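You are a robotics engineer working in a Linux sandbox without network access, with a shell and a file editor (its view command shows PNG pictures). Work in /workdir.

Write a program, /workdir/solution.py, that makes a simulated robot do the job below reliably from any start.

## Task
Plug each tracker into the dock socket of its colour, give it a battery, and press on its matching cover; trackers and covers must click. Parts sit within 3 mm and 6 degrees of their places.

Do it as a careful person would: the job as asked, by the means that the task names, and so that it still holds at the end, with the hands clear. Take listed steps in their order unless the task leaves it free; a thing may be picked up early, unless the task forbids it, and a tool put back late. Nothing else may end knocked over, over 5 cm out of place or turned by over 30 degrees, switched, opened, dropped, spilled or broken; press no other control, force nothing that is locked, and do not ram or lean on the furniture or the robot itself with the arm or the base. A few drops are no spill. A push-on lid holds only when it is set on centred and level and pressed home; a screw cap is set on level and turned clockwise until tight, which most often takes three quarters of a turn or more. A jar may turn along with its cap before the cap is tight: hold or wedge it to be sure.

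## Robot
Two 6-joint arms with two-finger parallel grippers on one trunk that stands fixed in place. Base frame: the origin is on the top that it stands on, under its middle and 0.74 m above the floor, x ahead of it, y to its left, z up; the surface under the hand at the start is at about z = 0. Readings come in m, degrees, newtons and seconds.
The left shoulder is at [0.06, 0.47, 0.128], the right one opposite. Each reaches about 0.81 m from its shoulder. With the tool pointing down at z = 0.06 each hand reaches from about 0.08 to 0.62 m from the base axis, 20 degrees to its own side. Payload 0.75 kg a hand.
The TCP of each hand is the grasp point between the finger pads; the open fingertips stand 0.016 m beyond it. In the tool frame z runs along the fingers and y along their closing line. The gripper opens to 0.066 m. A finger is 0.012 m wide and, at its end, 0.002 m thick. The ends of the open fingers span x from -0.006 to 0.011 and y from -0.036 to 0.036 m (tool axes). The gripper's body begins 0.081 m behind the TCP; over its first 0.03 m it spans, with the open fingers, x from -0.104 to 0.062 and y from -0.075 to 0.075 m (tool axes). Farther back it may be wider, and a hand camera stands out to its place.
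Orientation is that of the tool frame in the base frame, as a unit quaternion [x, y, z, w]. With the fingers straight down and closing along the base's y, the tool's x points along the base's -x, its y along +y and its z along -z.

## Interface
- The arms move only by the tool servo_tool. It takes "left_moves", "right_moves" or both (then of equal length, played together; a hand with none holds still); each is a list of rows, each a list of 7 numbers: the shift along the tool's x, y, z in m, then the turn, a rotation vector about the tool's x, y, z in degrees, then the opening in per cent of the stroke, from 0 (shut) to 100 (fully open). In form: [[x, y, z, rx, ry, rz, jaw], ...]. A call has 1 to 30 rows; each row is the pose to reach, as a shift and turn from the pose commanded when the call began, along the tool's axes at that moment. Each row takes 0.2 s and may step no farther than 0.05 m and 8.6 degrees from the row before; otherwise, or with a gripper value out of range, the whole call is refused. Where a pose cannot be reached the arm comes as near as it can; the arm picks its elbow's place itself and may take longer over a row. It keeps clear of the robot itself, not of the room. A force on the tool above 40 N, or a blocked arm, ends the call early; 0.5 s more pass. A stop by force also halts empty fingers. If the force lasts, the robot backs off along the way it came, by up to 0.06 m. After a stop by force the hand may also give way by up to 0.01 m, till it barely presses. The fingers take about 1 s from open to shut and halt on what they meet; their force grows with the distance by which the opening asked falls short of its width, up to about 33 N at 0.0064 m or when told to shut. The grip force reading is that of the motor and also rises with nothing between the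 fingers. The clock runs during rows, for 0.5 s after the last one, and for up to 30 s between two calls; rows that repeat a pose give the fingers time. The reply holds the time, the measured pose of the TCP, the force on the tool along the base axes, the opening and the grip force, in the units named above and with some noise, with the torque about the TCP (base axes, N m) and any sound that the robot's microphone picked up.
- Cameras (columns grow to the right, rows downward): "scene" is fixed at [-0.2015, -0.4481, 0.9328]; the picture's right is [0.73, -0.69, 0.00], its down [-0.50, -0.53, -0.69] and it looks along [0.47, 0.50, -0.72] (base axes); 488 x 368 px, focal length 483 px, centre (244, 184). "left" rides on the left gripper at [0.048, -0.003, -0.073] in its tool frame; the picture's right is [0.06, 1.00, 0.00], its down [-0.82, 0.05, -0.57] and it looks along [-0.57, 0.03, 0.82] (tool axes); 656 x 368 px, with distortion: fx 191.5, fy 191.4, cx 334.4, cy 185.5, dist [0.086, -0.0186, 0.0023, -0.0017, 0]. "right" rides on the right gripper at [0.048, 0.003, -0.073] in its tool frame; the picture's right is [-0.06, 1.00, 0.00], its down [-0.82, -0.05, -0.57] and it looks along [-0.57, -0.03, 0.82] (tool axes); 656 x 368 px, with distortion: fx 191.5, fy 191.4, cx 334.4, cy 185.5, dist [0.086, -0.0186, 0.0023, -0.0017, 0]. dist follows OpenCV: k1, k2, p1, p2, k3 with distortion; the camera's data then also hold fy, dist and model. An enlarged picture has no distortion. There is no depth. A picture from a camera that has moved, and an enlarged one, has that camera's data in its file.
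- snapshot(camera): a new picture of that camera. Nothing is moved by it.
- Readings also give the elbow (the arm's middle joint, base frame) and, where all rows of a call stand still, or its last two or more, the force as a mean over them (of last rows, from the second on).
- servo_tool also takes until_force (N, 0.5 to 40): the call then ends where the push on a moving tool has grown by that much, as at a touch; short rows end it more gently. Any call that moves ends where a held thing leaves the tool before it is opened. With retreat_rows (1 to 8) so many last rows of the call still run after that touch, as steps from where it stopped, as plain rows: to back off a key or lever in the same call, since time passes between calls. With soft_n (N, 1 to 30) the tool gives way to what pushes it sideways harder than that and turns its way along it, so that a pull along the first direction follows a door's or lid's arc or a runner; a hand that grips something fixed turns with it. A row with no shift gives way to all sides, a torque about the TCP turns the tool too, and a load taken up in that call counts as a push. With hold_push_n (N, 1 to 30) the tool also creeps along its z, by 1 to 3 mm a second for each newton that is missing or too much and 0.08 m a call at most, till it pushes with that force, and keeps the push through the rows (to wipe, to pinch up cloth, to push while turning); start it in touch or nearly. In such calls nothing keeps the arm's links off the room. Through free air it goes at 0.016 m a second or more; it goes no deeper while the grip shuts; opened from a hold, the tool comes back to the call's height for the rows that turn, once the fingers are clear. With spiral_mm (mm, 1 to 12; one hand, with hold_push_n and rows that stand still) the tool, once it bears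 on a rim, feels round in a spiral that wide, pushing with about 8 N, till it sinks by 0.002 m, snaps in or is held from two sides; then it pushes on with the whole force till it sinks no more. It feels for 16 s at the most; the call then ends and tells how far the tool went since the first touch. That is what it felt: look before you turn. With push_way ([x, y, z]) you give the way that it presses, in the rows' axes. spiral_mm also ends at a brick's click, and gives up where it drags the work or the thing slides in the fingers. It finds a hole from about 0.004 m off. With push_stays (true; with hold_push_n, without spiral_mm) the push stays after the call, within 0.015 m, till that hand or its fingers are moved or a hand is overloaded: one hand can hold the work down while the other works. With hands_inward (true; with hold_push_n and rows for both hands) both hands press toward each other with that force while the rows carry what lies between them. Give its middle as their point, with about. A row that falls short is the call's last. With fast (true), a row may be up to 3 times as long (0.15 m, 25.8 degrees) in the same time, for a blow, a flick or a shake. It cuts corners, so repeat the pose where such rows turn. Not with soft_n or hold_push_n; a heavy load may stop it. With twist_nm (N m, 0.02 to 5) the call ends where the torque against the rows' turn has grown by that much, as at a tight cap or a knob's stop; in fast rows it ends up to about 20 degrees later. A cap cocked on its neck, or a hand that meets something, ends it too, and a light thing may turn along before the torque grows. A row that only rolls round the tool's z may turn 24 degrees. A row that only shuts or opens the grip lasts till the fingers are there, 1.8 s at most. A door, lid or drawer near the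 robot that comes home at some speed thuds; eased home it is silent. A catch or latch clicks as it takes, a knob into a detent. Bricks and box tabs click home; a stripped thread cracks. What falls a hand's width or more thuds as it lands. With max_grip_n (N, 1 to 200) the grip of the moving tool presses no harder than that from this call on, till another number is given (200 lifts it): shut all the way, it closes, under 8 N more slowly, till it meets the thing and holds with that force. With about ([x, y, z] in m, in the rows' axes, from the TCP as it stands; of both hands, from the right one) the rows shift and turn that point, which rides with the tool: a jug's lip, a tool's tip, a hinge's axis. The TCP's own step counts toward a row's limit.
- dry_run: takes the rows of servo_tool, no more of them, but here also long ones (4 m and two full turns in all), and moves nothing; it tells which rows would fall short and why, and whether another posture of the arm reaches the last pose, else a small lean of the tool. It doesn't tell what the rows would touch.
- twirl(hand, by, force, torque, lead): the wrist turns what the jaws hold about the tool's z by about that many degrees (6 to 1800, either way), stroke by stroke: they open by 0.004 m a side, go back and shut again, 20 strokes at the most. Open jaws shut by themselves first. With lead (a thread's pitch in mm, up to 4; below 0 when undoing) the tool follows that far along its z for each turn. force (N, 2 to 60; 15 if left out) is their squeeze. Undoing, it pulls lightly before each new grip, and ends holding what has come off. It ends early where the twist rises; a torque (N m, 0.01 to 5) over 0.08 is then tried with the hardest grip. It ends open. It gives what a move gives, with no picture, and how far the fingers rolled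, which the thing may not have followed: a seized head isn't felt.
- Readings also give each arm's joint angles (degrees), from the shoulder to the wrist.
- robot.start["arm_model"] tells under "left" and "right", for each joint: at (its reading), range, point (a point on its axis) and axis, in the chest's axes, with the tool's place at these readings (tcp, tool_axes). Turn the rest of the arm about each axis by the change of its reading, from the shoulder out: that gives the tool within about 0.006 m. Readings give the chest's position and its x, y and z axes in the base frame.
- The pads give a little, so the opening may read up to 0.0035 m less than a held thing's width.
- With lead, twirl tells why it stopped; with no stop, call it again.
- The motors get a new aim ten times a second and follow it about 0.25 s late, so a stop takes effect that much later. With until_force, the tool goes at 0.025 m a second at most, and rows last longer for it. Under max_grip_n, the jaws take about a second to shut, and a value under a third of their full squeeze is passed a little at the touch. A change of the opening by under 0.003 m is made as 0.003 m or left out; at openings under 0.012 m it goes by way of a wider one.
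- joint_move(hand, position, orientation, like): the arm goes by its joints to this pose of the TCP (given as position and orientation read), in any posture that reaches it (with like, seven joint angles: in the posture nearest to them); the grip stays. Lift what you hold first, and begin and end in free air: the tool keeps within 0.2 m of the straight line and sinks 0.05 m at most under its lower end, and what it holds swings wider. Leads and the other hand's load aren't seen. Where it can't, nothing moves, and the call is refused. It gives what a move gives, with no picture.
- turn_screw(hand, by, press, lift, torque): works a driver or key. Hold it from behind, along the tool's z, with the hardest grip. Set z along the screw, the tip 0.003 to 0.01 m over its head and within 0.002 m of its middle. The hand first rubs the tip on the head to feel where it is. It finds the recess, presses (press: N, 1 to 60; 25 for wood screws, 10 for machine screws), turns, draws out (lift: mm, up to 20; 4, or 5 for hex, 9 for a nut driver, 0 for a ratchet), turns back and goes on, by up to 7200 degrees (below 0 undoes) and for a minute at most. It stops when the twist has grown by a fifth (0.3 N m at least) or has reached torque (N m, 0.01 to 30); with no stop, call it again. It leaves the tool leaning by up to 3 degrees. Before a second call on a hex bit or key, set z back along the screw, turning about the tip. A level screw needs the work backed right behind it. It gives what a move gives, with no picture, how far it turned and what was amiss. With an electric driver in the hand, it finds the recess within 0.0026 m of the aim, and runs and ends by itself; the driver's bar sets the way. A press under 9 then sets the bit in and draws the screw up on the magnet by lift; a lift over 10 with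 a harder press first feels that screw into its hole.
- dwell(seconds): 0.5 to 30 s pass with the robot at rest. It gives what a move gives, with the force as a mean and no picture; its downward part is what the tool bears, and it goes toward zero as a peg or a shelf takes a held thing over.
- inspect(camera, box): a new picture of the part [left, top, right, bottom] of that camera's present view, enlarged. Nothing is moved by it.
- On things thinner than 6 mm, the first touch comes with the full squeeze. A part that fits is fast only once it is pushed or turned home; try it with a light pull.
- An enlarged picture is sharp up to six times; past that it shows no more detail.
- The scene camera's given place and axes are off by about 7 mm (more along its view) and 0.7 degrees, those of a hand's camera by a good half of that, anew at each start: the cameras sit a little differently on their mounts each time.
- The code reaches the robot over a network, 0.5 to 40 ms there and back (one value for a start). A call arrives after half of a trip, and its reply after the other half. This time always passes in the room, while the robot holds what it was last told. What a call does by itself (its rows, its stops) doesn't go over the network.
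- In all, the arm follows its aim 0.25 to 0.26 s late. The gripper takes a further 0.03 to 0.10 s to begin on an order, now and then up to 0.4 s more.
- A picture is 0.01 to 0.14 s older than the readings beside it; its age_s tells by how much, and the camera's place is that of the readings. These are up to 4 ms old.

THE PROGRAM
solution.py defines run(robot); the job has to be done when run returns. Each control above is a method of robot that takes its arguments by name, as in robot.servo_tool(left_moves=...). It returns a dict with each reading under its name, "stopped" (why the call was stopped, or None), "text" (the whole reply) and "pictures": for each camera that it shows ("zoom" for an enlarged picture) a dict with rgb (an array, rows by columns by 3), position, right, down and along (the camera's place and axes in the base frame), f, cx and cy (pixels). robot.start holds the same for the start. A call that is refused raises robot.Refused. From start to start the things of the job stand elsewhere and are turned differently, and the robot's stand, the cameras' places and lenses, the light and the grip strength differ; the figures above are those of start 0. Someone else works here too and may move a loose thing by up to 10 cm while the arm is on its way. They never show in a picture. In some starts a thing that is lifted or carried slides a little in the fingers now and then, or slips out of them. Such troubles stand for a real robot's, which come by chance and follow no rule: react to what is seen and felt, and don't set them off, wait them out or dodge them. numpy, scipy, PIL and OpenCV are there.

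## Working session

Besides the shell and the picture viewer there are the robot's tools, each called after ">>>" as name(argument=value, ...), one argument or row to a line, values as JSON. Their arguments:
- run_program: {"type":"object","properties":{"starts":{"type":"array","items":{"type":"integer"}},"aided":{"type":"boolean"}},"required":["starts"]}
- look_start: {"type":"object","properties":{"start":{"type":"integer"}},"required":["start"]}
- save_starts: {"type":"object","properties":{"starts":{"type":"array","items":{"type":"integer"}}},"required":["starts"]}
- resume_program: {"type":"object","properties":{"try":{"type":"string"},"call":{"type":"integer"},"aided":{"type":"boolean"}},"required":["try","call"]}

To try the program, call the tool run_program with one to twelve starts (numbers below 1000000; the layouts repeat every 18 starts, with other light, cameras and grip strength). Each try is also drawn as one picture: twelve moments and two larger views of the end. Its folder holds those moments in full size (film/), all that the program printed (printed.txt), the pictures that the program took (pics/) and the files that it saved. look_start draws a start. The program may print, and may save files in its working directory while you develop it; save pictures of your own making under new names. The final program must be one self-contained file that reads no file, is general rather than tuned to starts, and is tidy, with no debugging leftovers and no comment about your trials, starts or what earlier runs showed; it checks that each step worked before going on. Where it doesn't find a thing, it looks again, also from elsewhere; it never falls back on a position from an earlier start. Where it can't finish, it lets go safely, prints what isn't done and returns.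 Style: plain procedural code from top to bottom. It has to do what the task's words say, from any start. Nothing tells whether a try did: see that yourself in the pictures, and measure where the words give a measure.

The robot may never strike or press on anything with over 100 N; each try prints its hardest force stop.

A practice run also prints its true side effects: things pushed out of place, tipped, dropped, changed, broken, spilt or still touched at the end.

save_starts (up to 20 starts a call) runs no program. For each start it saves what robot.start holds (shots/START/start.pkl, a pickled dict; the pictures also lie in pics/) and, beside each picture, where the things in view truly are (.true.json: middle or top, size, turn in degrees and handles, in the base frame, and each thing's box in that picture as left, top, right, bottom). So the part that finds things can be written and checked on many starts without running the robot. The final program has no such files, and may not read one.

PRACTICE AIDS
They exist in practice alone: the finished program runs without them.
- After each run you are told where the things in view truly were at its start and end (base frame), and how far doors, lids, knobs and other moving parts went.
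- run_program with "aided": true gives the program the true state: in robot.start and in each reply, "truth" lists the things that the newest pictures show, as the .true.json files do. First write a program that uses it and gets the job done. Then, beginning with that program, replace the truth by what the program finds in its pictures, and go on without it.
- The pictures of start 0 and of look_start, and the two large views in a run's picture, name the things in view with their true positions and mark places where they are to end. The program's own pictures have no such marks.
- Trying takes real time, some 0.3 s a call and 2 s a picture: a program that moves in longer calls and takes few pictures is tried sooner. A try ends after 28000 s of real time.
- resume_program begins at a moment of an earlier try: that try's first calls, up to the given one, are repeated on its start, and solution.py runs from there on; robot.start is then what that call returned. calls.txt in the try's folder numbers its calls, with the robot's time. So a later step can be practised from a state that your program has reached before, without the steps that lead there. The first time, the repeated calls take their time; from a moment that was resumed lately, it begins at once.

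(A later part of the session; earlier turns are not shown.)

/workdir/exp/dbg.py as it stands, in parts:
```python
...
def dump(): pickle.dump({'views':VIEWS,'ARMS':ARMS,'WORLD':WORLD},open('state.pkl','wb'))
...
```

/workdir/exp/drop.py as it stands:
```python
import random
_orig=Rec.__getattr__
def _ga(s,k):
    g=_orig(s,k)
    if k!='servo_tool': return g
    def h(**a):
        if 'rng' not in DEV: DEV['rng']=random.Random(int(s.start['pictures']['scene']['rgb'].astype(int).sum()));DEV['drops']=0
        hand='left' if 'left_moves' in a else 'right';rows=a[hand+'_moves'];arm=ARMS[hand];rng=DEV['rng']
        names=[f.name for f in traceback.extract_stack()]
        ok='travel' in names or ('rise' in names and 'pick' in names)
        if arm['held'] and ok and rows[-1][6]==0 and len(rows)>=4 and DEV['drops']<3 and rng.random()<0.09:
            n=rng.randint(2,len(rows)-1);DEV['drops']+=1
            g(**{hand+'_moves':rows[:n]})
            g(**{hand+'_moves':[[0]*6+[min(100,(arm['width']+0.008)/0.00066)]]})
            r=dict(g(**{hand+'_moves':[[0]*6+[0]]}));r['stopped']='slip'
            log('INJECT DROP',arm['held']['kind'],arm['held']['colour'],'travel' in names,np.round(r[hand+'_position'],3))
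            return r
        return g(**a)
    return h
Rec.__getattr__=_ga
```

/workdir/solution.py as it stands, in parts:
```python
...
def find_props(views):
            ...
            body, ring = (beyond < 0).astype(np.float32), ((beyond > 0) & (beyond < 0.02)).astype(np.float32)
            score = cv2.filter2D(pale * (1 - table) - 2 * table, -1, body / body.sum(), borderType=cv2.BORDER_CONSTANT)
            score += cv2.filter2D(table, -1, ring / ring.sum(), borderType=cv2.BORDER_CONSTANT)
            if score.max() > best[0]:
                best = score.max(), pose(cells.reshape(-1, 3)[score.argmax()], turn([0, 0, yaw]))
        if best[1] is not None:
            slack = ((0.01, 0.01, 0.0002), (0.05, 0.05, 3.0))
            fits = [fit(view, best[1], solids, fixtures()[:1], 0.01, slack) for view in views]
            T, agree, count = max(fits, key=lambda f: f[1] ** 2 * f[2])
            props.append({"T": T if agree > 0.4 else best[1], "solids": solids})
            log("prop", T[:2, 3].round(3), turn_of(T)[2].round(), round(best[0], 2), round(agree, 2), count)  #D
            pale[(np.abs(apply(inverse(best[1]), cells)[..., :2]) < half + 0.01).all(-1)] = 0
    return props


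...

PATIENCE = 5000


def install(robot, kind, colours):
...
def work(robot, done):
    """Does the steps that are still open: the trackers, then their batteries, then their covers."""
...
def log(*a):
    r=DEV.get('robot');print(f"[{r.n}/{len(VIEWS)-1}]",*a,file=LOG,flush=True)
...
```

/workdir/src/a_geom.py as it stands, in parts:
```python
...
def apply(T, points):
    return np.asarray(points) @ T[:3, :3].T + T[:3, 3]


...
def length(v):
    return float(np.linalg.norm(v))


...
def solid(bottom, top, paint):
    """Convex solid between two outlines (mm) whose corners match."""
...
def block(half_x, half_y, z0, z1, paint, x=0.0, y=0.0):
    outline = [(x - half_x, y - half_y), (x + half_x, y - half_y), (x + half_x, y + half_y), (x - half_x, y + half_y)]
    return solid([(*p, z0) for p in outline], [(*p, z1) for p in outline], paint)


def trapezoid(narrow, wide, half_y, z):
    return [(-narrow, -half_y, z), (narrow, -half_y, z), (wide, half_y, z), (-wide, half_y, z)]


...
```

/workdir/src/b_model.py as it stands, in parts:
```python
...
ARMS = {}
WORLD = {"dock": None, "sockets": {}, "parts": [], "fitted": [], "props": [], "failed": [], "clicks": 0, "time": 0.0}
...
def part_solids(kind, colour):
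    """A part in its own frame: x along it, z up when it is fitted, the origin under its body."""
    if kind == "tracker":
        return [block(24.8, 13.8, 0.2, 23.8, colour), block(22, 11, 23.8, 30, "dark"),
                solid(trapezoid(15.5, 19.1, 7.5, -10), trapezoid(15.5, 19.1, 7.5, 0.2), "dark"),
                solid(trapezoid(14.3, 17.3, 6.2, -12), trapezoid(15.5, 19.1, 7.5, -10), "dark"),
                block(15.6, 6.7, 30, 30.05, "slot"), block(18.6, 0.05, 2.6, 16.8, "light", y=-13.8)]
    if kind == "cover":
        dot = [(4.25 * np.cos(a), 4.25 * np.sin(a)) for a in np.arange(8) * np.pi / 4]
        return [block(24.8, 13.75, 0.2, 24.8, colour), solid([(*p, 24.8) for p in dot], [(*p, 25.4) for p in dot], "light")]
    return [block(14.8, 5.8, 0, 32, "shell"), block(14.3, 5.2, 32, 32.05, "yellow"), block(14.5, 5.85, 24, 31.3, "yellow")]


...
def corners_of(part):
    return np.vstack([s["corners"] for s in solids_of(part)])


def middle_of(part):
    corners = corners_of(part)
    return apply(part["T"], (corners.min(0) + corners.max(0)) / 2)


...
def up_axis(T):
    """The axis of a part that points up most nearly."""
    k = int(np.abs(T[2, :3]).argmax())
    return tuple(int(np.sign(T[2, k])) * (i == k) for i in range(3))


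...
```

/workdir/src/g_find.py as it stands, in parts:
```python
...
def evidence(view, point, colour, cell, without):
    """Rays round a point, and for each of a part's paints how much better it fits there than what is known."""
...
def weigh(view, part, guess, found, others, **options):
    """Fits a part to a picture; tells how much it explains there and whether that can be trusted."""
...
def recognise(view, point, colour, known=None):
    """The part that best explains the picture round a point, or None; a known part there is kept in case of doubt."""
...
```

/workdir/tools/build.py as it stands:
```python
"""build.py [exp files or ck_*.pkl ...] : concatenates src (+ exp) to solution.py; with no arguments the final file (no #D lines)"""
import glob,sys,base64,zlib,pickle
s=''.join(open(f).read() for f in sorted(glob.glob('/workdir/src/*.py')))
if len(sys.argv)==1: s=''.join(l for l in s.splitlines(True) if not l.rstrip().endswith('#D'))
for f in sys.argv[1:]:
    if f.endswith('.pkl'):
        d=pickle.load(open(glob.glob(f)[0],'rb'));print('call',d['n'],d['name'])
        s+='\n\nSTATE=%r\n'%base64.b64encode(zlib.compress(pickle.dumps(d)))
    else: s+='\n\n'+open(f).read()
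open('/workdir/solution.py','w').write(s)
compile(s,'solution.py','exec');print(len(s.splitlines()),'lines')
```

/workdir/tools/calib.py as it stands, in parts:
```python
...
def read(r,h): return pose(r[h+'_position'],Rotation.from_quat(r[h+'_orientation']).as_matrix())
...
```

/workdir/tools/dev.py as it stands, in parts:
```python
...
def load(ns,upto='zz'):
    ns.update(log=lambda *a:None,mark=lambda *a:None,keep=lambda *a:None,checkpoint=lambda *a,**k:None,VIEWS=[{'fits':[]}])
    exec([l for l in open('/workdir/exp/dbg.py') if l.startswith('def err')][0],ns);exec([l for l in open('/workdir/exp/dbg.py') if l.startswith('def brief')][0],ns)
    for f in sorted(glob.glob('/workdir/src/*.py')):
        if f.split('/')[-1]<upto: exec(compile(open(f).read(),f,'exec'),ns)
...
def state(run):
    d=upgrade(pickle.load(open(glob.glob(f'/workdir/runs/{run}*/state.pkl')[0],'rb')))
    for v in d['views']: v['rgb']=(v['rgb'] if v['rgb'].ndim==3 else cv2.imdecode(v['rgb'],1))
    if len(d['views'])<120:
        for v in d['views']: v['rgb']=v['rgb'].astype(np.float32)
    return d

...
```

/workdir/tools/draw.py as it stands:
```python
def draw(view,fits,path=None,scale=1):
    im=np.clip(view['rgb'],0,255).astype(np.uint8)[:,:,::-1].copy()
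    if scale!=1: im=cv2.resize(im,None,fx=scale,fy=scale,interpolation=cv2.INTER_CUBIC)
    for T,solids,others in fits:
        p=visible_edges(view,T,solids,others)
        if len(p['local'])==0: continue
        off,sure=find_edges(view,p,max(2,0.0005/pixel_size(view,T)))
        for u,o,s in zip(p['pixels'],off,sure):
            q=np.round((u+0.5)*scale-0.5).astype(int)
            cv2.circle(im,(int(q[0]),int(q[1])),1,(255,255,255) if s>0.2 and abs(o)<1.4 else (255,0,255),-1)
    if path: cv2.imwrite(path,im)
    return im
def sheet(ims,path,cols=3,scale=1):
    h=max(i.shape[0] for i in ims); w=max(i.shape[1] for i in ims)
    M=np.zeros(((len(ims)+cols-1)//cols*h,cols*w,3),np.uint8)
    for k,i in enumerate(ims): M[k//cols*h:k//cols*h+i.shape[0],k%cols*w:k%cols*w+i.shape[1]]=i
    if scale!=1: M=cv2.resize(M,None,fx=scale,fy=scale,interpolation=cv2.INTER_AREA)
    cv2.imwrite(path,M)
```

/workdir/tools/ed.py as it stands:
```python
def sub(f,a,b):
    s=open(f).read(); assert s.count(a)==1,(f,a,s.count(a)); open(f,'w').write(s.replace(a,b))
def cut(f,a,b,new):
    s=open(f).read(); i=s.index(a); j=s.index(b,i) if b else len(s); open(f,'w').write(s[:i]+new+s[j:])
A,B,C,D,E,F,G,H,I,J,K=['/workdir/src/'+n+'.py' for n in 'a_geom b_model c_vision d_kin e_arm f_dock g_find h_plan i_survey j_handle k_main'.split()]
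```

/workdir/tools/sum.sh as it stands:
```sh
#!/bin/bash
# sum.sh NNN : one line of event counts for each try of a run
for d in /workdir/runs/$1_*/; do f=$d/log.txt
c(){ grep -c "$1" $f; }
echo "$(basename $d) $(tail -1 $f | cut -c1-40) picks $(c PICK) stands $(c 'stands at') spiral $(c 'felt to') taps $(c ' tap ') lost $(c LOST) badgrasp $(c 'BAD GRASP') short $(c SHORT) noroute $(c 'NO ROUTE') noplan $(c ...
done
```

View /workdir/view/a.png

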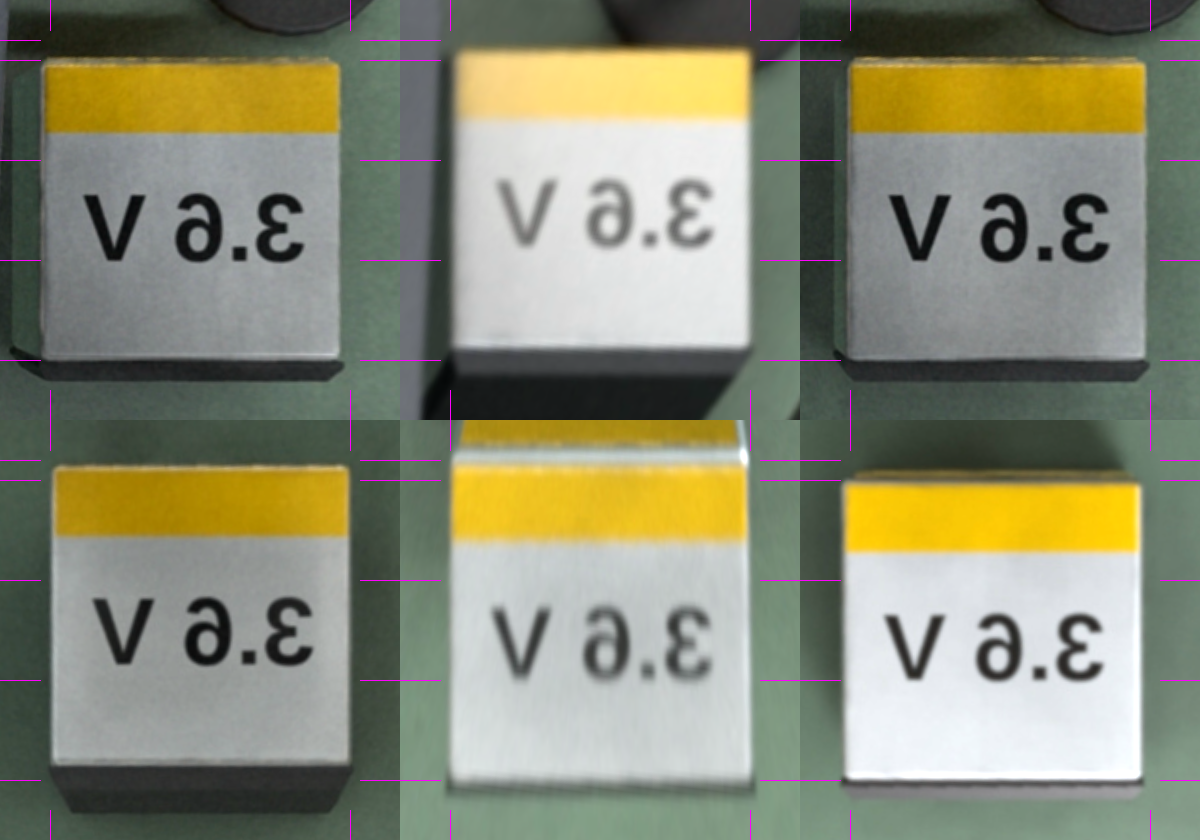

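```bash
cd /workdir && cat > /tmp/bat3.py <<'EOF'
exec(open('/workdir/tools/dev.py').read());load(globals());exec(open('/workdir/tools/draw.py').read())
import collections
old=part_solids
def rect(x,y,z): return trapezoid(x,x,y,z)
def variant(k):
    @functools.lru_cache
    def f(kind,colour):
        s=list(old(kind,colour))
        if kind=='battery' and k>=1:
            s=[block(14.8,5.8,2,32,'shell'),block(14.3,5.2,32,32.05,'yellow'),block(14.5,5.85,*((24,31.3) if k==1 else (24.8,31.5)),'yellow'),solid(rect(13.7,4.7,0),rect(14.8,5.8,2),'dark')]
        return s
    return f
V=[variant(k) for k in range(3)]
res=collections.defaultdict(list)
for run in sys.argv[2:]:
    d=state(run);ARMS.update(d['ARMS']);WORLD.update(d['WORLD'])
    for i,v in enumerate(d['views']):
        if not(v['fits'] and v['fits'][0][1][0]['paint']=='shell'): continue
        T,_,others=v['fits'][0]
        if abs(T[1,3])>0.58: continue
        v['rgb']=np.asarray(v['rgb']).astype(np.float32)
        part={'kind':'battery','colour':'yellow','T':T}
        WORLD['fitted']=v['fitted'];WORLD['parts']=[p for p in v['parts'] if p['kind']!='battery' or length(middle_of(p)-middle_of(part))>0.02]
        up=up_axis(T)==(0,0,1)
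        for k in range(3):
            part_solids=V[k]
            if v['tag'] in('notice','confirm'): r=recognise(v,middle_of(part),'yellow')
            else:
                ev=evidence(v,middle_of(part),'yellow',0.001,None)
                if v['tag']=='measure_grip': o=dict(slack=((0.01,0.002,0.01),(2.0,20.0,2.0)),axes=v['tool'][:3,:3])
                else: o=dict(slack=((0.01,0.01,0.01),(10,10,10.0)))
                r=weigh(v,part,T,ev,others,reach=0.003,**o)
            if r is None: res[v['tag'],up,k].append([np.nan]*6);continue
            away=(r['T'][:3,3]-v['T'][:3,3])*[1,1,0];away/=length(away)
            res[v['tag'],up,k].append([r['agree'],r['right'],apply(r['T'],corners_of(r))[:,2].min()*1000,np.degrees(np.arcsin(r['T'][:3,2]@away)) if up else np.degrees(np.arccos(abs(r['T'][2,:3]).max())),(r['T'][:3,3]-T[:3,3])@away*1000,(r['T'][2,3]-T[2,3])*1000])
pickle.dump(dict(res),open(sys.argv[1],'wb'))
EOF
nproc; (python3 /tmp/bat3.py /tmp/r1 028_start303 027_start202 & python3 /tmp/bat3.py /tmp/r2 028_start305 027_start200 027_start203 & python3 /tmp/bat3.py /tmp/r3 028_start304 027_start211 027_start205 & python3 /tmp/bat3.py /tmp/r4 027_start204 027_start207 027_start209; wait)
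cat > /tmp/rep.py <<'EOF'
import pickle,numpy as np,collections,glob
np.set_printoptions(precision=2,suppress=True,linewidth=200)
R=collections.defaultdict(list)
for f in glob.glob('/tmp/r[1-4]'):
    for k,x in pickle.load(open(f,'rb')).items(): R[k]+=x
print('agree right low tilt dAway dz')
for k in sorted(R):
    x=np.array(R[k]);print(k,len(x),'none',np.isnan(x[:,0]).sum(),np.nanmean(x,0),np.nanstd(x,0)[2:])
EOF
python3 /tmp/rep.py
```

```text
2
agree right low tilt dAway dz
('confirm', False, 0) 9 none 2 [ 0.58  0.92 -0.31  0.15 -0.49  1.22] [0.76 0.1  0.95 2.03]
('confirm', False, 1) 9 none 0 [ 0.62  0.94  1.22  0.27 -1.1   3.13] [1.39 0.18 2.17 4.1 ]
('confirm', False, 2) 9 none 0 [ 0.74  0.94 -0.1   1.65 -0.5   2.55] [0.63 3.74 1.55 3.69]
('confirm', True, 0) 42 none 0 [ 0.86  0.96  0.37 -0.58  0.01 -0.05] [0.85 0.38 0.12 0.57]
('confirm', True, 1) 42 none 0 [ 0.87  0.97  0.14  0.27 -0.39 -0.34] [1.08 0.23 0.27 0.94]
('confirm', True, 2) 42 none 0 [ 0.83  0.95  0.19  0.24 -0.4  -0.28] [1.15 0.25 0.25 0.81]
('measure_grip', False, 0) 8 none 0 [ 0.71  0.88 36.08  1.75 -0.01 -0.01] [13.71  1.59  0.03  0.02]
('measure_grip', False, 1) 8 none 0 [ 0.83  0.94 37.48  2.19 -0.65  1.96] [13.68  1.95  0.84  1.06]
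('measure_grip', False, 2) 8 none 0 [ 0.82  0.94 37.58  1.63 -0.59  1.74] [13.57  1.06  0.79  0.95]
('measure_grip', True, 0) 213 none 0 [ 0.84  0.95 65.21  0.13  0.01 -0.01] [18.75  1.81  0.17  0.2 ]
('measure_grip', True, 1) 213 none 0 [ 0.87  0.97 65.19  0.57 -0.17 -0.08] [18.86  1.67  0.43  0.31]
('measure_grip', True, 2) 213 none 0 [ 0.79  0.94 65.47  1.09 -0.66  0.21] [18.8   1.74  0.77  0.75]
('notice', False, 0) 20 none 8 [ 0.59  0.88 -0.02  0.82 -3.05 -1.18] [ 0.95  2.36  8.39 11.61]
('notice', False, 1) 20 none 6 [ 0.75  0.94  1.53  0.27 -6.07 -1.26] [ 2.05  0.19 10.53 11.85]
('notice', False, 2) 20 none 6 [ 0.89  0.95  0.17  0.23 -4.95 -2.62] [ 1.71  0.16  9.95 12.24]
('notice', True, 0) 45 none 1 [ 0.79  0.92 -0.46 -0.63 -0.95  0.71] [1.5  1.18 2.28 1.46]
('notice', True, 1) 45 none 1 [ 0.87  0.94 -0.03  0.05 -1.96  1.07] [1.24 0.3  2.78 1.8 ]
('notice', True, 2) 45 none 0 [ 0.84  0.93 -0.01  0.05 -2.07  1.07] [1.3  0.34 3.16 2.13]
('pick', False, 0) 8 none 0 [ 0.59  0.88 -0.86  3.11 -1.24  2.27] [0.83 2.84 1.07 2.99]
('pick', False, 1) 8 none 0 [ 0.65  0.92  1.    1.46 -1.38  4.15] [1.19 0.87 2.12 4.24]
('pick', False, 2) 8 none 0 [ 0.7   0.92 -0.03  1.56 -0.93  3.05] [0.69 1.3  1.45 2.78]
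('pick', True, 0) 39 none 0 [ 0.84  0.96 -0.4  -0.95  0.02 -0.03] [0.68 0.38 0.12 0.37]
('pick', True, 1) 39 none 0 [ 0.89  0.97 -0.6   0.41 -0.54 -0.34] [0.46 0.18 0.18 0.43]
('pick', True, 2) 39 none 0 [ 0.84  0.95 -0.61  0.29 -0.53 -0.37] [0.41 0.26 0.22 0.5 ]
('seated', True, 0) 32 none 0 [ 0.91  0.96 44.48  0.83 -0.01 -0.07] [0.81 1.05 0.06 0.13]
('seated', True, 1) 32 none 0 [ 0.91  0.96 44.52  0.84 -0.   -0.07] [0.81 1.04 0.06 0.14]
('seated', True, 2) 32 none 0 [ 0.91  0.95 45.03  2.49 -1.18  0.65] [0.87 1.29 0.29 0.37]
```

```bash
cd /workdir && python3 - <<'EOF'
exec(open('/workdir/tools/ed.py').read())
sub(B,'''    return [block(14.8, 5.8, 0, 32, "shell"), block(14.3, 5.2, 32, 32.05, "yellow"), block(14.5, 5.85, 24, 31.3, "yellow")]''',
'''    return [block(14.8, 5.8, 2, 32, "shell"), block(14.3, 5.2, 32, 32.05, "yellow"), block(14.5, 5.85, 24, 31.3, "yellow"),
            solid(trapezoid(13.7, 13.7, 4.7, 0), trapezoid(14.8, 14.8, 5.8, 2), "dark")]''')
EOF
sed -i "s/rng.random()<0.09/rng.random()<(0.3 if arm['held']['kind']=='battery' else 0.015)/" exp/drop.py && python3 tools/build.py exp/dbg.py exp/drop.py
```

```text
1769 lines
```

>>> run_program(
  starts=[303,307,308,309,310,311,312,313],
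  aided=true,
)

```text
start 303: the program ran to its end; ended at 1318 s after 1294 calls; force stops 1, the hardest at 40 N; side effects: none; picture: runs/029_start303/film.png
truly, at the start (base frame, m): backup battery middle [0.468, -0.245, 0.016], turned -149.0 degrees; backup battery middle [0.428, -0.038, 0.016], turned -112.0 degrees; backup battery middle [0.281, -0.389, 0.016], turned -162.0 degrees; blue tracker middle [0.294, 0.369, 0.014], turned 158.0 degrees; blue tracker cover middle [0.511, 0.345, 0.013], turned 25.0 degrees; orange tracker middle [0.421, 0.04, 0.014], turned 165.0 degrees; orange tracker cover middle [0.375, 0.399, 0.013], turned 113.0 degrees; green tracker middle [0.192, 0.39, 0.014], turned -121.0 degrees; green tracker cover middle [0.148, 0.26, 0.013], turned 74.0 degrees; leaflet middle [0.611, -0.083, 0.133], turned -90.0 degrees; tracker holder middle [0.335, 0.235, 0.011], turned -90.0 degrees; battery holder middle [0.335, -0.3, 0.01], turned -90.0 degrees
truly, at the end (base frame, m): backup battery middle [0.335, -0.001, 0.062], turned -90.0 degrees; blue tracker middle [0.335, 0.085, 0.043], turned -90.0 degrees; blue tracker cover middle [0.335, 0.085, 0.071], turned -90.0 degrees; orange tracker middle [0.335, 0.0, 0.043], turned -90.0 degrees; orange tracker cover middle [0.335, 0.0, 0.071], turned -90.0 degrees; green tracker middle [0.335, -0.085, 0.043], turned -90.0 degrees; green tracker cover middle [0.335, -0.085, 0.071], turned -90.0 degrees; battery holder middle [0.335, -0.3, 0.01], turned -90.0 degrees; tracker holder middle [0.335, 0.235, 0.011], turned -90.0 degrees
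All three trackers are plugged in, with battery and cover.

start 307: the program ran to its end; ended at 1240 s after 1302 calls; force stops 1, the hardest at 40 N; side effects: none; picture: runs/029_start307/film.png
truly, at the start (base frame, m): backup battery middle [0.18, -0.295, 0.016], turned -22.0 degrees; backup battery middle [0.119, -0.079, 0.016], turned 164.0 degrees; backup battery middle [0.242, -0.426, 0.016], turned 80.0 degrees; blue tracker middle [0.479, 0.148, 0.014], turned -99.0 degrees; blue tracker cover middle [0.476, 0.216, 0.013], turned -28.0 degrees; orange tracker middle [0.194, 0.111, 0.014], turned -122.0 degrees; orange tracker cover middle [0.392, 0.284, 0.013], turned -113.0 degrees; green tracker middle [0.185, -0.116, 0.014], turned -33.0 degrees; green tracker cover middle [0.186, 0.241, 0.013], turned -81.0 degrees; tracker holder middle [0.325, 0.177, 0.011], turned -89.0 degrees; battery holder middle [0.335, -0.35, 0.01], turned -90.0 degrees; leaflet middle [0.596, -0.131, 0.133], turned -86.0 degrees
truly, at the end (base frame, m): backup battery middle [0.335, -0.135, 0.062], turned 91.0 degrees; backup battery middle [0.335, -0.051, 0.062], turned 90.0 degrees; blue tracker middle [0.335, 0.035, 0.043], turned -90.0 degrees; blue tracker cover middle [0.335, 0.035, 0.071], turned 90.0 degrees; orange tracker middle [0.335, -0.05, 0.043], turned -90.0 degrees; orange tracker cover middle [0.335, -0.05, 0.071], turned 90.0 degrees; green tracker middle [0.335, -0.135, 0.043], turned -90.0 degrees; green tracker cover middle [0.335, -0.135, 0.071], turned 90.0 degrees; battery holder middle [0.335, -0.35, 0.01], turned -90.0 degrees; tracker holder middle [0.325, 0.177, 0.011], turned -89.0 degrees
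truly, parts that move: ticket machine cover turns from 0 (shut) to 105 (open) degrees: -0 at the start, -0 to -0 on the way, -0 at the end
All three trackers are plugged in, with battery and cover.

start 308: the program ran to its end; ended at 1261 s after 1263 calls; force stops 0; side effects: none; picture: runs/029_start308/film.png
truly, at the start (base frame, m): backup battery middle [0.33, -0.227, 0.016], turned 173.0 degrees; backup battery middle [0.202, 0.008, 0.016], turned -134.0 degrees; backup battery middle [0.269, -0.01, 0.016], turned 53.0 degrees; blue tracker middle [0.519, 0.319, 0.014], turned -122.0 degrees; blue tracker cover middle [0.197, 0.326, 0.013], turned -86.0 degrees; orange tracker middle [0.261, 0.146, 0.014], turned 55.0 degrees; orange tracker cover middle [0.396, 0.448, 0.013], turned -49.0 degrees; green tracker middle [0.175, 0.127, 0.014], turned 63.0 degrees; green tracker cover middle [0.222, 0.43, 0.013], turned 43.0 degrees; battery holder middle [0.335, -0.3, 0.01], turned -90.0 degrees; tracker holder middle [0.391, 0.245, 0.011], turned -87.0 degrees; leaflet middle [0.586, -0.102, 0.133], turned -100.0 degrees
truly, at the end (base frame, m): backup battery middle [0.335, 0.0, 0.062], turned 90.0 degrees; blue tracker middle [0.335, 0.085, 0.043], turned -90.0 degrees; blue tracker cover middle [0.335, 0.085, 0.071], turned 90.0 degrees; orange tracker middle [0.335, 0.0, 0.043], turned -90.0 degrees; orange tracker cover middle [0.335, 0.0, 0.071], turned 90.0 degrees; green tracker middle [0.335, -0.085, 0.043], turned -90.0 degrees; green tracker cover middle [0.335, -0.085, 0.071], turned -90.0 degrees; battery holder middle [0.335, -0.3, 0.01], turned -90.0 degrees; tracker holder middle [0.391, 0.245, 0.011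], turned -87.0 degrees
All three trackers are plugged in, with battery and cover.

start 309: the program ran to its end; ended at 1215 s after 1147 calls; force stops 1, the hardest at 40 N; side effects: none; picture: runs/029_start309/film.png
truly, at the start (base frame, m): backup battery middle [0.418, -0.146, 0.016], turned 156.0 degrees; backup battery middle [0.162, 0.001, 0.016], turned -142.0 degrees; backup battery middle [0.249, -0.203, 0.016], turned 47.0 degrees; blue tracker middle [0.42, 0.16, 0.014], turned -59.0 degrees; blue tracker cover middle [0.437, 0.345, 0.013], turned -159.0 degrees; orange tracker middle [0.398, -0.041, 0.014], turned -107.0 degrees; orange tracker cover middle [0.209, 0.043, 0.013], turned -94.0 degrees; green tracker middle [0.211, 0.146, 0.014], turned -147.0 degrees; green tracker cover middle [0.076, 0.26, 0.013], turned -92.0 degrees; tracker holder middle [0.285, 0.235, 0.011], turned -90.0 degrees; battery holder middle [0.285, -0.3, 0.01], turned -90.0 degrees; leaflet middle [0.581, 0.01, 0.133], turned -91.0 degrees
truly, at the end (base frame, m): backup battery middle [0.285, 0.0, 0.062], turned -90.0 degrees; backup battery middle [0.285, -0.085, 0.062], turned -90.0 degrees; blue tracker middle [0.285, 0.085, 0.043], turned -90.0 degrees; blue tracker cover middle [0.285, 0.085, 0.071], turned 90.0 degrees; orange tracker middle [0.285, 0.0, 0.043], turned -90.0 degrees; orange tracker cover middle [0.285, 0.0, 0.071], turned 90.0 degrees; green tracker middle [0.285, -0.085, 0.043], turned -90.0 degrees; green tracker cover middle [0.285, -0.085, 0.071], turned 90.0 degrees; battery holder middle [0.285, -0.3, 0.01], turned -90.0 degrees; tracker holder middle [0.285, 0.235, 0.011], turned -90.0 degrees
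All three trackers are plugged in, with battery and cover.

start 310: the program ran to its end; ended at 1217 s after 1185 calls; force stops 0; side effects: none; picture: runs/029_start310/film.png
truly, at the start (base frame, m): backup battery middle [0.426, -0.119, 0.016], turned -91.0 degrees; backup battery middle [0.136, -0.101, 0.016], turned -39.0 degrees; backup battery middle [0.457, 0.062, 0.016], turned -43.0 degrees; blue tracker middle [0.232, -0.036, 0.014], turned -75.0 degrees; blue tracker cover middle [0.413, 0.127, 0.013], turned 174.0 degrees; orange tracker middle [0.277, 0.448, 0.014], turned -60.0 degrees; orange tracker cover middle [0.448, 0.202, 0.013], turned 39.0 degrees; green tracker middle [0.493, 0.306, 0.014], turned -174.0 degrees; green tracker cover middle [0.167, 0.154, 0.013], turned -134.0 degrees; tracker holder middle [0.335, 0.285, 0.011], turned -90.0 degrees; battery holder middle [0.335, -0.25, 0.01], turned -90.0 degrees; leaflet middle [0.605, 0.037, 0.133], turned -86.0 degrees
truly, at the end (base frame, m): backup battery middle [0.335, -0.035, 0.062], turned -90.0 degrees; blue tracker middle [0.335, 0.135, 0.043], turned -90.0 degrees; blue tracker cover middle [0.335, 0.135, 0.071], turned 91.0 degrees; orange tracker middle [0.335, 0.05, 0.043], turned -90.0 degrees; orange tracker cover middle [0.335, 0.05, 0.071], turned -90.0 degrees; green tracker middle [0.335, -0.035, 0.043], turned -90.0 degrees; green tracker cover middle [0.335, -0.035, 0.071], turned 90.0 degrees; tracker holder middle [0.335, 0.285, 0.011], turned -90.0 degrees; battery holder middle [0.335, -0.25, 0.01], turned -90.0 degrees
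All three trackers are plugged in, with battery and cover.

start 311: the program ran to its end; ended at 1078 s after 1076 calls; force stops 0; side effects: none; picture: runs/029_start311/film.png
truly, at the start (base frame, m): backup battery middle [0.137, -0.335, 0.016], turned 111.0 degrees; backup battery middle [0.318, -0.187, 0.016], turned 129.0 degrees; backup battery middle [0.281, -0.143, 0.016], turned 152.0 degrees; blue tracker middle [0.392, 0.401, 0.014], turned 80.0 degrees; blue tracker cover middle [0.281, 0.36, 0.013], turned 24.0 degrees; orange tracker middle [0.433, 0.1, 0.014], turned 32.0 degrees; orange tracker cover middle [0.483, 0.206, 0.013], turned -126.0 degrees; green tracker middle [0.438, -0.033, 0.014], turned -165.0 degrees; green tracker cover middle [0.149, 0.01, 0.013], turned 6.0 degrees; tracker holder middle [0.335, 0.235, 0.011], turned -90.0 degrees; battery holder middle [0.335, -0.3, 0.01], turned -90.0 degrees; leaflet middle [0.63, 0.042, 0.133], turned -89.0 degrees
truly, at the end (base frame, m): backup battery middle [0.335, 0.0, 0.062], turned -89.0 degrees; backup battery middle [0.335, 0.085, 0.062], turned 89.0 degrees; blue tracker middle [0.335, 0.085, 0.043], turned -90.0 degrees; blue tracker cover middle [0.335, 0.085, 0.071], turned -90.0 degrees; orange tracker middle [0.335, 0.0, 0.043], turned -90.0 degrees; orange tracker cover middle [0.335, 0.0, 0.071], turned -90.0 degrees; green tracker middle [0.335, -0.085, 0.043], turned -90.0 degrees; green tracker cover middle [0.335, -0.085, 0.071], turned -90.0 degrees; battery holder middle [0.335, -0.3, 0.01], turned -90.0 degrees; tracker holder middle [0.335, 0.235, 0.011], turned -90.0 degrees
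All three trackers are plugged in, with battery and cover.

start 312: the program ran to its end; ended at 1146 s after 1123 calls; force stops 0; side effects: none; picture: runs/029_start312/film.png
truly, at the start (base frame, m): backup battery middle [0.405, -0.237, 0.016], turned -149.0 degrees; backup battery middle [0.327, -0.211, 0.016], turned -178.0 degrees; backup battery middle [0.203, -0.15, 0.016], turned 141.0 degrees; blue tracker middle [0.18, -0.017, 0.014], turned 18.0 degrees; blue tracker cover middle [0.118, 0.129, 0.013], turned -123.0 degrees; orange tracker middle [0.431, 0.324, 0.014], turned -157.0 degrees; orange tracker cover middle [0.079, 0.227, 0.013], turned -113.0 degrees; green tracker middle [0.366, 0.375, 0.014], turned -101.0 degrees; green tracker cover middle [0.408, 0.014, 0.013], turned 149.0 degrees; tracker holder middle [0.285, 0.235, 0.011], turned -90.0 degrees; battery holder middle [0.285, -0.3, 0.01], turned -90.0 degrees; leaflet middle [0.569, 0.023, 0.133], turned -91.0 degrees
truly, at the end (base frame, m): backup battery middle [0.285, -0.085, 0.062], turned 90.0 degrees; backup battery middle [0.285, 0.0, 0.062], turned 90.0 degrees; blue tracker middle [0.285, 0.085, 0.043], turned -90.0 degrees; blue tracker cover middle [0.285, 0.085, 0.071], turned 90.0 degrees; orange tracker middle [0.285, 0.0, 0.043], turned -90.0 degrees; orange tracker cover middle [0.285, 0.0, 0.071], turned 90.0 degrees; green tracker middle [0.285, -0.085, 0.043], turned -90.0 degrees; green tracker cover middle [0.285, -0.085, 0.071], turned -90.0 degrees; battery holder middle [0.285, -0.3, 0.01], turned -90.0 degrees; tracker holder middle [0.285, 0.235, 0.011], turned -90.0 degrees
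truly, parts that move: monitor arm turns from -25 (shut) to 20 (open) degrees: -0 at the start, -0 to -0 on the way, -0 at the end; desk phone message key slides from 0 (shut) to 2 (open) mm: -0 at the start, -0 to -0 on the way, -0 at the end; desk phone hold key slides from 0 (shut) to 2 (open) mm: -0 at the start, -0 to -0 on the way, -0 at the end
All three trackers are plugged in, with battery and cover.

start 313: the program ran to its end; ended at 1013 s after 1033 calls; force stops 1, the hardest at 40 N; side effects: none; picture: runs/029_start313/film.png
truly, at the start (base frame, m): backup battery middle [0.478, -0.311, 0.016], turned -173.0 degrees; backup battery middle [0.408, -0.293, 0.016], turned -124.0 degrees; backup battery middle [0.339, -0.219, 0.016], turned 85.0 degrees; blue tracker middle [0.423, 0.349, 0.014], turned -76.0 degrees; blue tracker cover middle [0.28, 0.43, 0.013], turned -112.0 degrees; orange tracker middle [0.409, 0.052, 0.014], turned 109.0 degrees; orange tracker cover middle [0.356, 0.306, 0.013], turned -75.0 degrees; green tracker middle [0.204, 0.38, 0.014], turned 65.0 degrees; green tracker cover middle [0.56, 0.256, 0.013], turned -3.0 degrees; tracker holder middle [0.285, 0.185, 0.011], turned -90.0 degrees; leaflet middle [0.553, -0.037, 0.133], turned -90.0 degrees; battery holder middle [0.285, -0.35, 0.01], turned -90.0 degrees
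truly, at the end (base frame, m): blue tracker middle [0.285, 0.035, 0.043], turned -90.0 degrees; blue tracker cover middle [0.285, 0.035, 0.071], turned 90.0 degrees; orange tracker middle [0.285, -0.05, 0.043], turned -90.0 degrees; orange tracker cover middle [0.285, -0.05, 0.071], turned -90.0 degrees; green tracker middle [0.285, -0.135, 0.043], turned -90.0 degrees; green tracker cover middle [0.285, -0.135, 0.071], turned -90.0 degrees; battery holder middle [0.285, -0.35, 0.01], turned -90.0 degrees; tracker holder middle [0.285, 0.185, 0.011], turned -90.0 degrees
truly, parts that move: ticket machine cover turns from 0 (shut) to 105 (open) degrees: -0 at the start, -0 to -0 on the way, -0 at the end; desk phone message key slides from 0 (shut) to 2 (open) mm: -0 at the start, -0 to -0 on the way, -0 at the end; monitor arm turns from -25 (shut) to 20 (open) degrees: -0 at the start, -0 to -0 on the way, -0 at the end
All three trackers are plugged in, with battery and cover.
```

```bash
cd /workdir && tools/sum.sh 029 | cut -c1-170; grep -h "INJECT" runs/029*/log.txt | awk '{print $4}' | sort | uniq -c; grep -c snap runs/029*/log.txt | cut -d: -f2 | xargs; grep -h " seated bat" runs/029*/log.txt | sed 's/.*m[0-9]* //' | xargs -d '\n' | fold -w 220; cp -r src backup/src_029
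```

```text
029_start303 [1294/214] real 1428 cpu 216 picks 24 stands 7 spiral 5 taps 7 lost 3 badgrasp 0 short 0 noroute 0 noplan 0 fstop 1 seated 10 | All three trackers are plugge
029_start307 [1302/207] real 1350 cpu 187 picks 21 stands 8 spiral 4 taps 4 lost 3 badgrasp 0 short 0 noroute 0 noplan 0 fstop 1 seated 10 | All three trackers are plugge
029_start308 [1263/215] real 1372 cpu 215 picks 24 stands 6 spiral 3 taps 4 lost 3 badgrasp 0 short 0 noroute 0 noplan 0 fstop 0 seated 9 | All three trackers are plugged
029_start309 [1147/186] real 1351 cpu 219 picks 20 stands 7 spiral 5 taps 5 lost 3 badgrasp 0 short 0 noroute 0 noplan 0 fstop 1 seated 9 | All three trackers are plugged
029_start310 [1185/199] real 1366 cpu 221 picks 20 stands 8 spiral 4 taps 21 lost 3 badgrasp 0 short 0 noroute 0 noplan 0 fstop 0 seated 9 | All three trackers are plugge
029_start311 [1076/190] real 1197 cpu 189 picks 21 stands 6 spiral 1 taps 3 lost 3 badgrasp 0 short 0 noroute 0 noplan 0 fstop 0 seated 9 | All three trackers are plugged
029_start312 [1123/194] real 1263 cpu 187 picks 21 stands 7 spiral 5 taps 5 lost 2 badgrasp 0 short 0 noroute 0 noplan 0 fstop 0 seated 9 | All three trackers are plugged
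029_start313 [1033/165] real 1118 cpu 133 picks 16 stands 7 spiral 4 taps 4 lost 1 badgrasp 0 short 0 noroute 0 noplan 0 fstop 1 seated 9 | All three trackers are plugged
     21 battery
      1 tracker
6 6 6 6 6 6 6 6
ok [-0.2 -0.1 -1.4 -0.3 -1.  -0.3] ok [ 1.2  0.7 -0.9 -0.1 -1.3  0.3] ok [ 0.1  0.3 -2.8 -0.4  1.4 -0.5] ok [ 1.3 -1.  -1.4 -0.8 -2.1 -0.2] ok [ 2.4  0.6 -2.3  0.  -2.   0.8] ok [ 0.2  0.4 -2.8  0.4 -1.3 -0.2] ok [ 0.5  
0.4 -2.1 -0.  -2.   0.5] ok [ 0.   0.  -2.  -0.1 -1.4  0.4] ok [ 0.1  0.7 -2.2  0.5 -1.4  0.1] ok [ 0.8  0.4 -0.3 -0.8 -1.4 -0.1] ok [ 0.7 -0.1 -0.1 -1.1 -1.4 -0.8] ok [ 1.2  0.1 -1.7 -0.1 -1.8  0.5] ok [ 1.4 -0.6 -1.6 -
0.3 -0.4 -0.2] ok [ 0.3  0.4 -0.5 -0.8 -0.6 -0. ] ok [ 0.9  0.2 -0.4 -0.6 -0.6 -0.5] ok [-1.1  0.1 -2.   0.  -0.8 -0.2] ok [ 1.3 -0.4 -0.7 -0.6 -2.1  0.5] ok [ 1.8 -0.2 -1.9  0.1 -1.9 -0.7] ok [ 0.1  0.2 -2.5  0.  -1.3 -
0.2] ok [ 0.5 -0.1 -2.3 -0.4  1.5 -0.8] ok [-0.4 -0.  -2.6 -0.4 -1.   0.5] ok [ 0.1  0.1 -2.   0.4 -1.5  0.8] ok [ 0.3  0.2 -1.4 -0.5  0.9 -0. ] ok [ 0.7  0.1 -1.9 -0.4  0.8 -0. ]
```

```bash
cd /workdir && python3 tools/build.py && python3 - <<'EOF'
import ast,builtins,re,symtable
s=open('/workdir/solution.py').read();t=ast.parse(s)
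print('leftovers:',re.findall(r'#D|\blog\(.*|\bmark\(|VIEWS|checkpoint|\bkeep\(|truth|open\(|pickle|robot\.last|\berr\(|\bbrief\(',s.replace('np.log(','')))
top=symtable.symtable(s,'s','exec');G={x.get_name() for x in top.get_symbols() if x.is_assigned() or x.is_imported() or x.is_namespace()}
used=set()
def walk(tb):
    for c in tb.get_children():
        for x in c.get_symbols():
            if x.is_global():
                used.add(x.get_name())
                if x.get_name() not in G and not hasattr(builtins,x.get_name()): print('undefined',c.get_name(),x.get_name())
        walk(c)
walk(top);used|={x.get_name() for x in top.get_symbols() if x.is_referenced()}
print('unused globals',G-used)
for f in ast.walk(t):
    if isinstance(f,ast.FunctionDef):
        st={n.id for n in ast.walk(f) if isinstance(n,ast.Name) and isinstance(n.ctx,ast.Store)}|{a.arg for a in f.args.args}
        ld={n.id for n in ast.walk(f) if isinstance(n,ast.Name) and isinstance(n.ctx,ast.Load)}
        if st-ld-{'_'}: print('unused in',f.name,st-ld-{'_'})
print('longest line',max(map(len,s.splitlines())),'comments',{l.strip()[:20] for l in s.splitlines() if '#' in l})
EOF
tail -32 solution.py
```

```text
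1669 lines
leftovers: []
unused globals {'run'}
unused in find_props {'count'}
longest line 147 comments {'# ------------------'}
    """Does the steps that are still open: the trackers, then their batteries, then their covers."""
    for colour in COLOURS:
        if colour not in done["tracker"] and install(robot, "tracker", [colour]):
            done["tracker"].append(colour)
    for _ in COLOURS:
        empty = [colour for colour in done["tracker"] if colour not in done["battery"]]
        colour = install(robot, "battery", empty) if empty else None
        if colour is None:
            break
        done["battery"].append(colour)
    for colour in done["battery"]:
        if colour not in done["cover"] and install(robot, "cover", [colour]):
            done["cover"].append(colour)


def run(robot):
    for hand in HANDS:
        ARMS[hand] = learn_arm(robot, hand)
    note(robot.start)
    done = {"tracker": [], "battery": [], "cover": []}
    try:
        if set_up(robot):
            survey(robot)
            work(robot, done)
            work(robot, done)
    except robot.Refused as refusal:
        print("The robot refused a call:", refusal)
    for hand in HANDS:
        put_down(robot, hand)
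        stow(robot, hand)
    missing = [f"{colour} {kind}" for kind in done for colour in COLOURS if colour not in done[kind]]
    print("Not done: " + ", ".join(missing) if missing else "All three trackers are plugged in, with battery and cover.")
```

```bash
cd /workdir && python3 - <<'EOF'
exec(open('/workdir/tools/ed.py').read())
sub(G,'''T, agree, count = max(fits, key=lambda f: f[1] ** 2 * f[2])''','''T, agree, _ = max(fits, key=lambda f: f[1] ** 2 * f[2])''')
sub(G,''', round(agree, 2), count)  #D''',''', round(agree, 2))  #D''')
sub(K,'''PATIENCE = 5000
''','''PATIENCE = 5000
PASSES = 2
''')
sub(K,'''            work(robot, done)
            work(robot, done)
''','''            for _ in range(PASSES):
                work(robot, done)
''')
sub(K,'''def run(robot):
''','''def run(robot):
    """Calibrates, surveys the table and does the job; a further pass takes up what was left open."""
''')
EOF
python3 tools/build.py && cp solution.py backup/final_030.py && cp -r src backup/src_030 && md5sum solution.py
```

```text
1671 lines
c500a00ab41f8a46ce732861423714b3  solution.py
```

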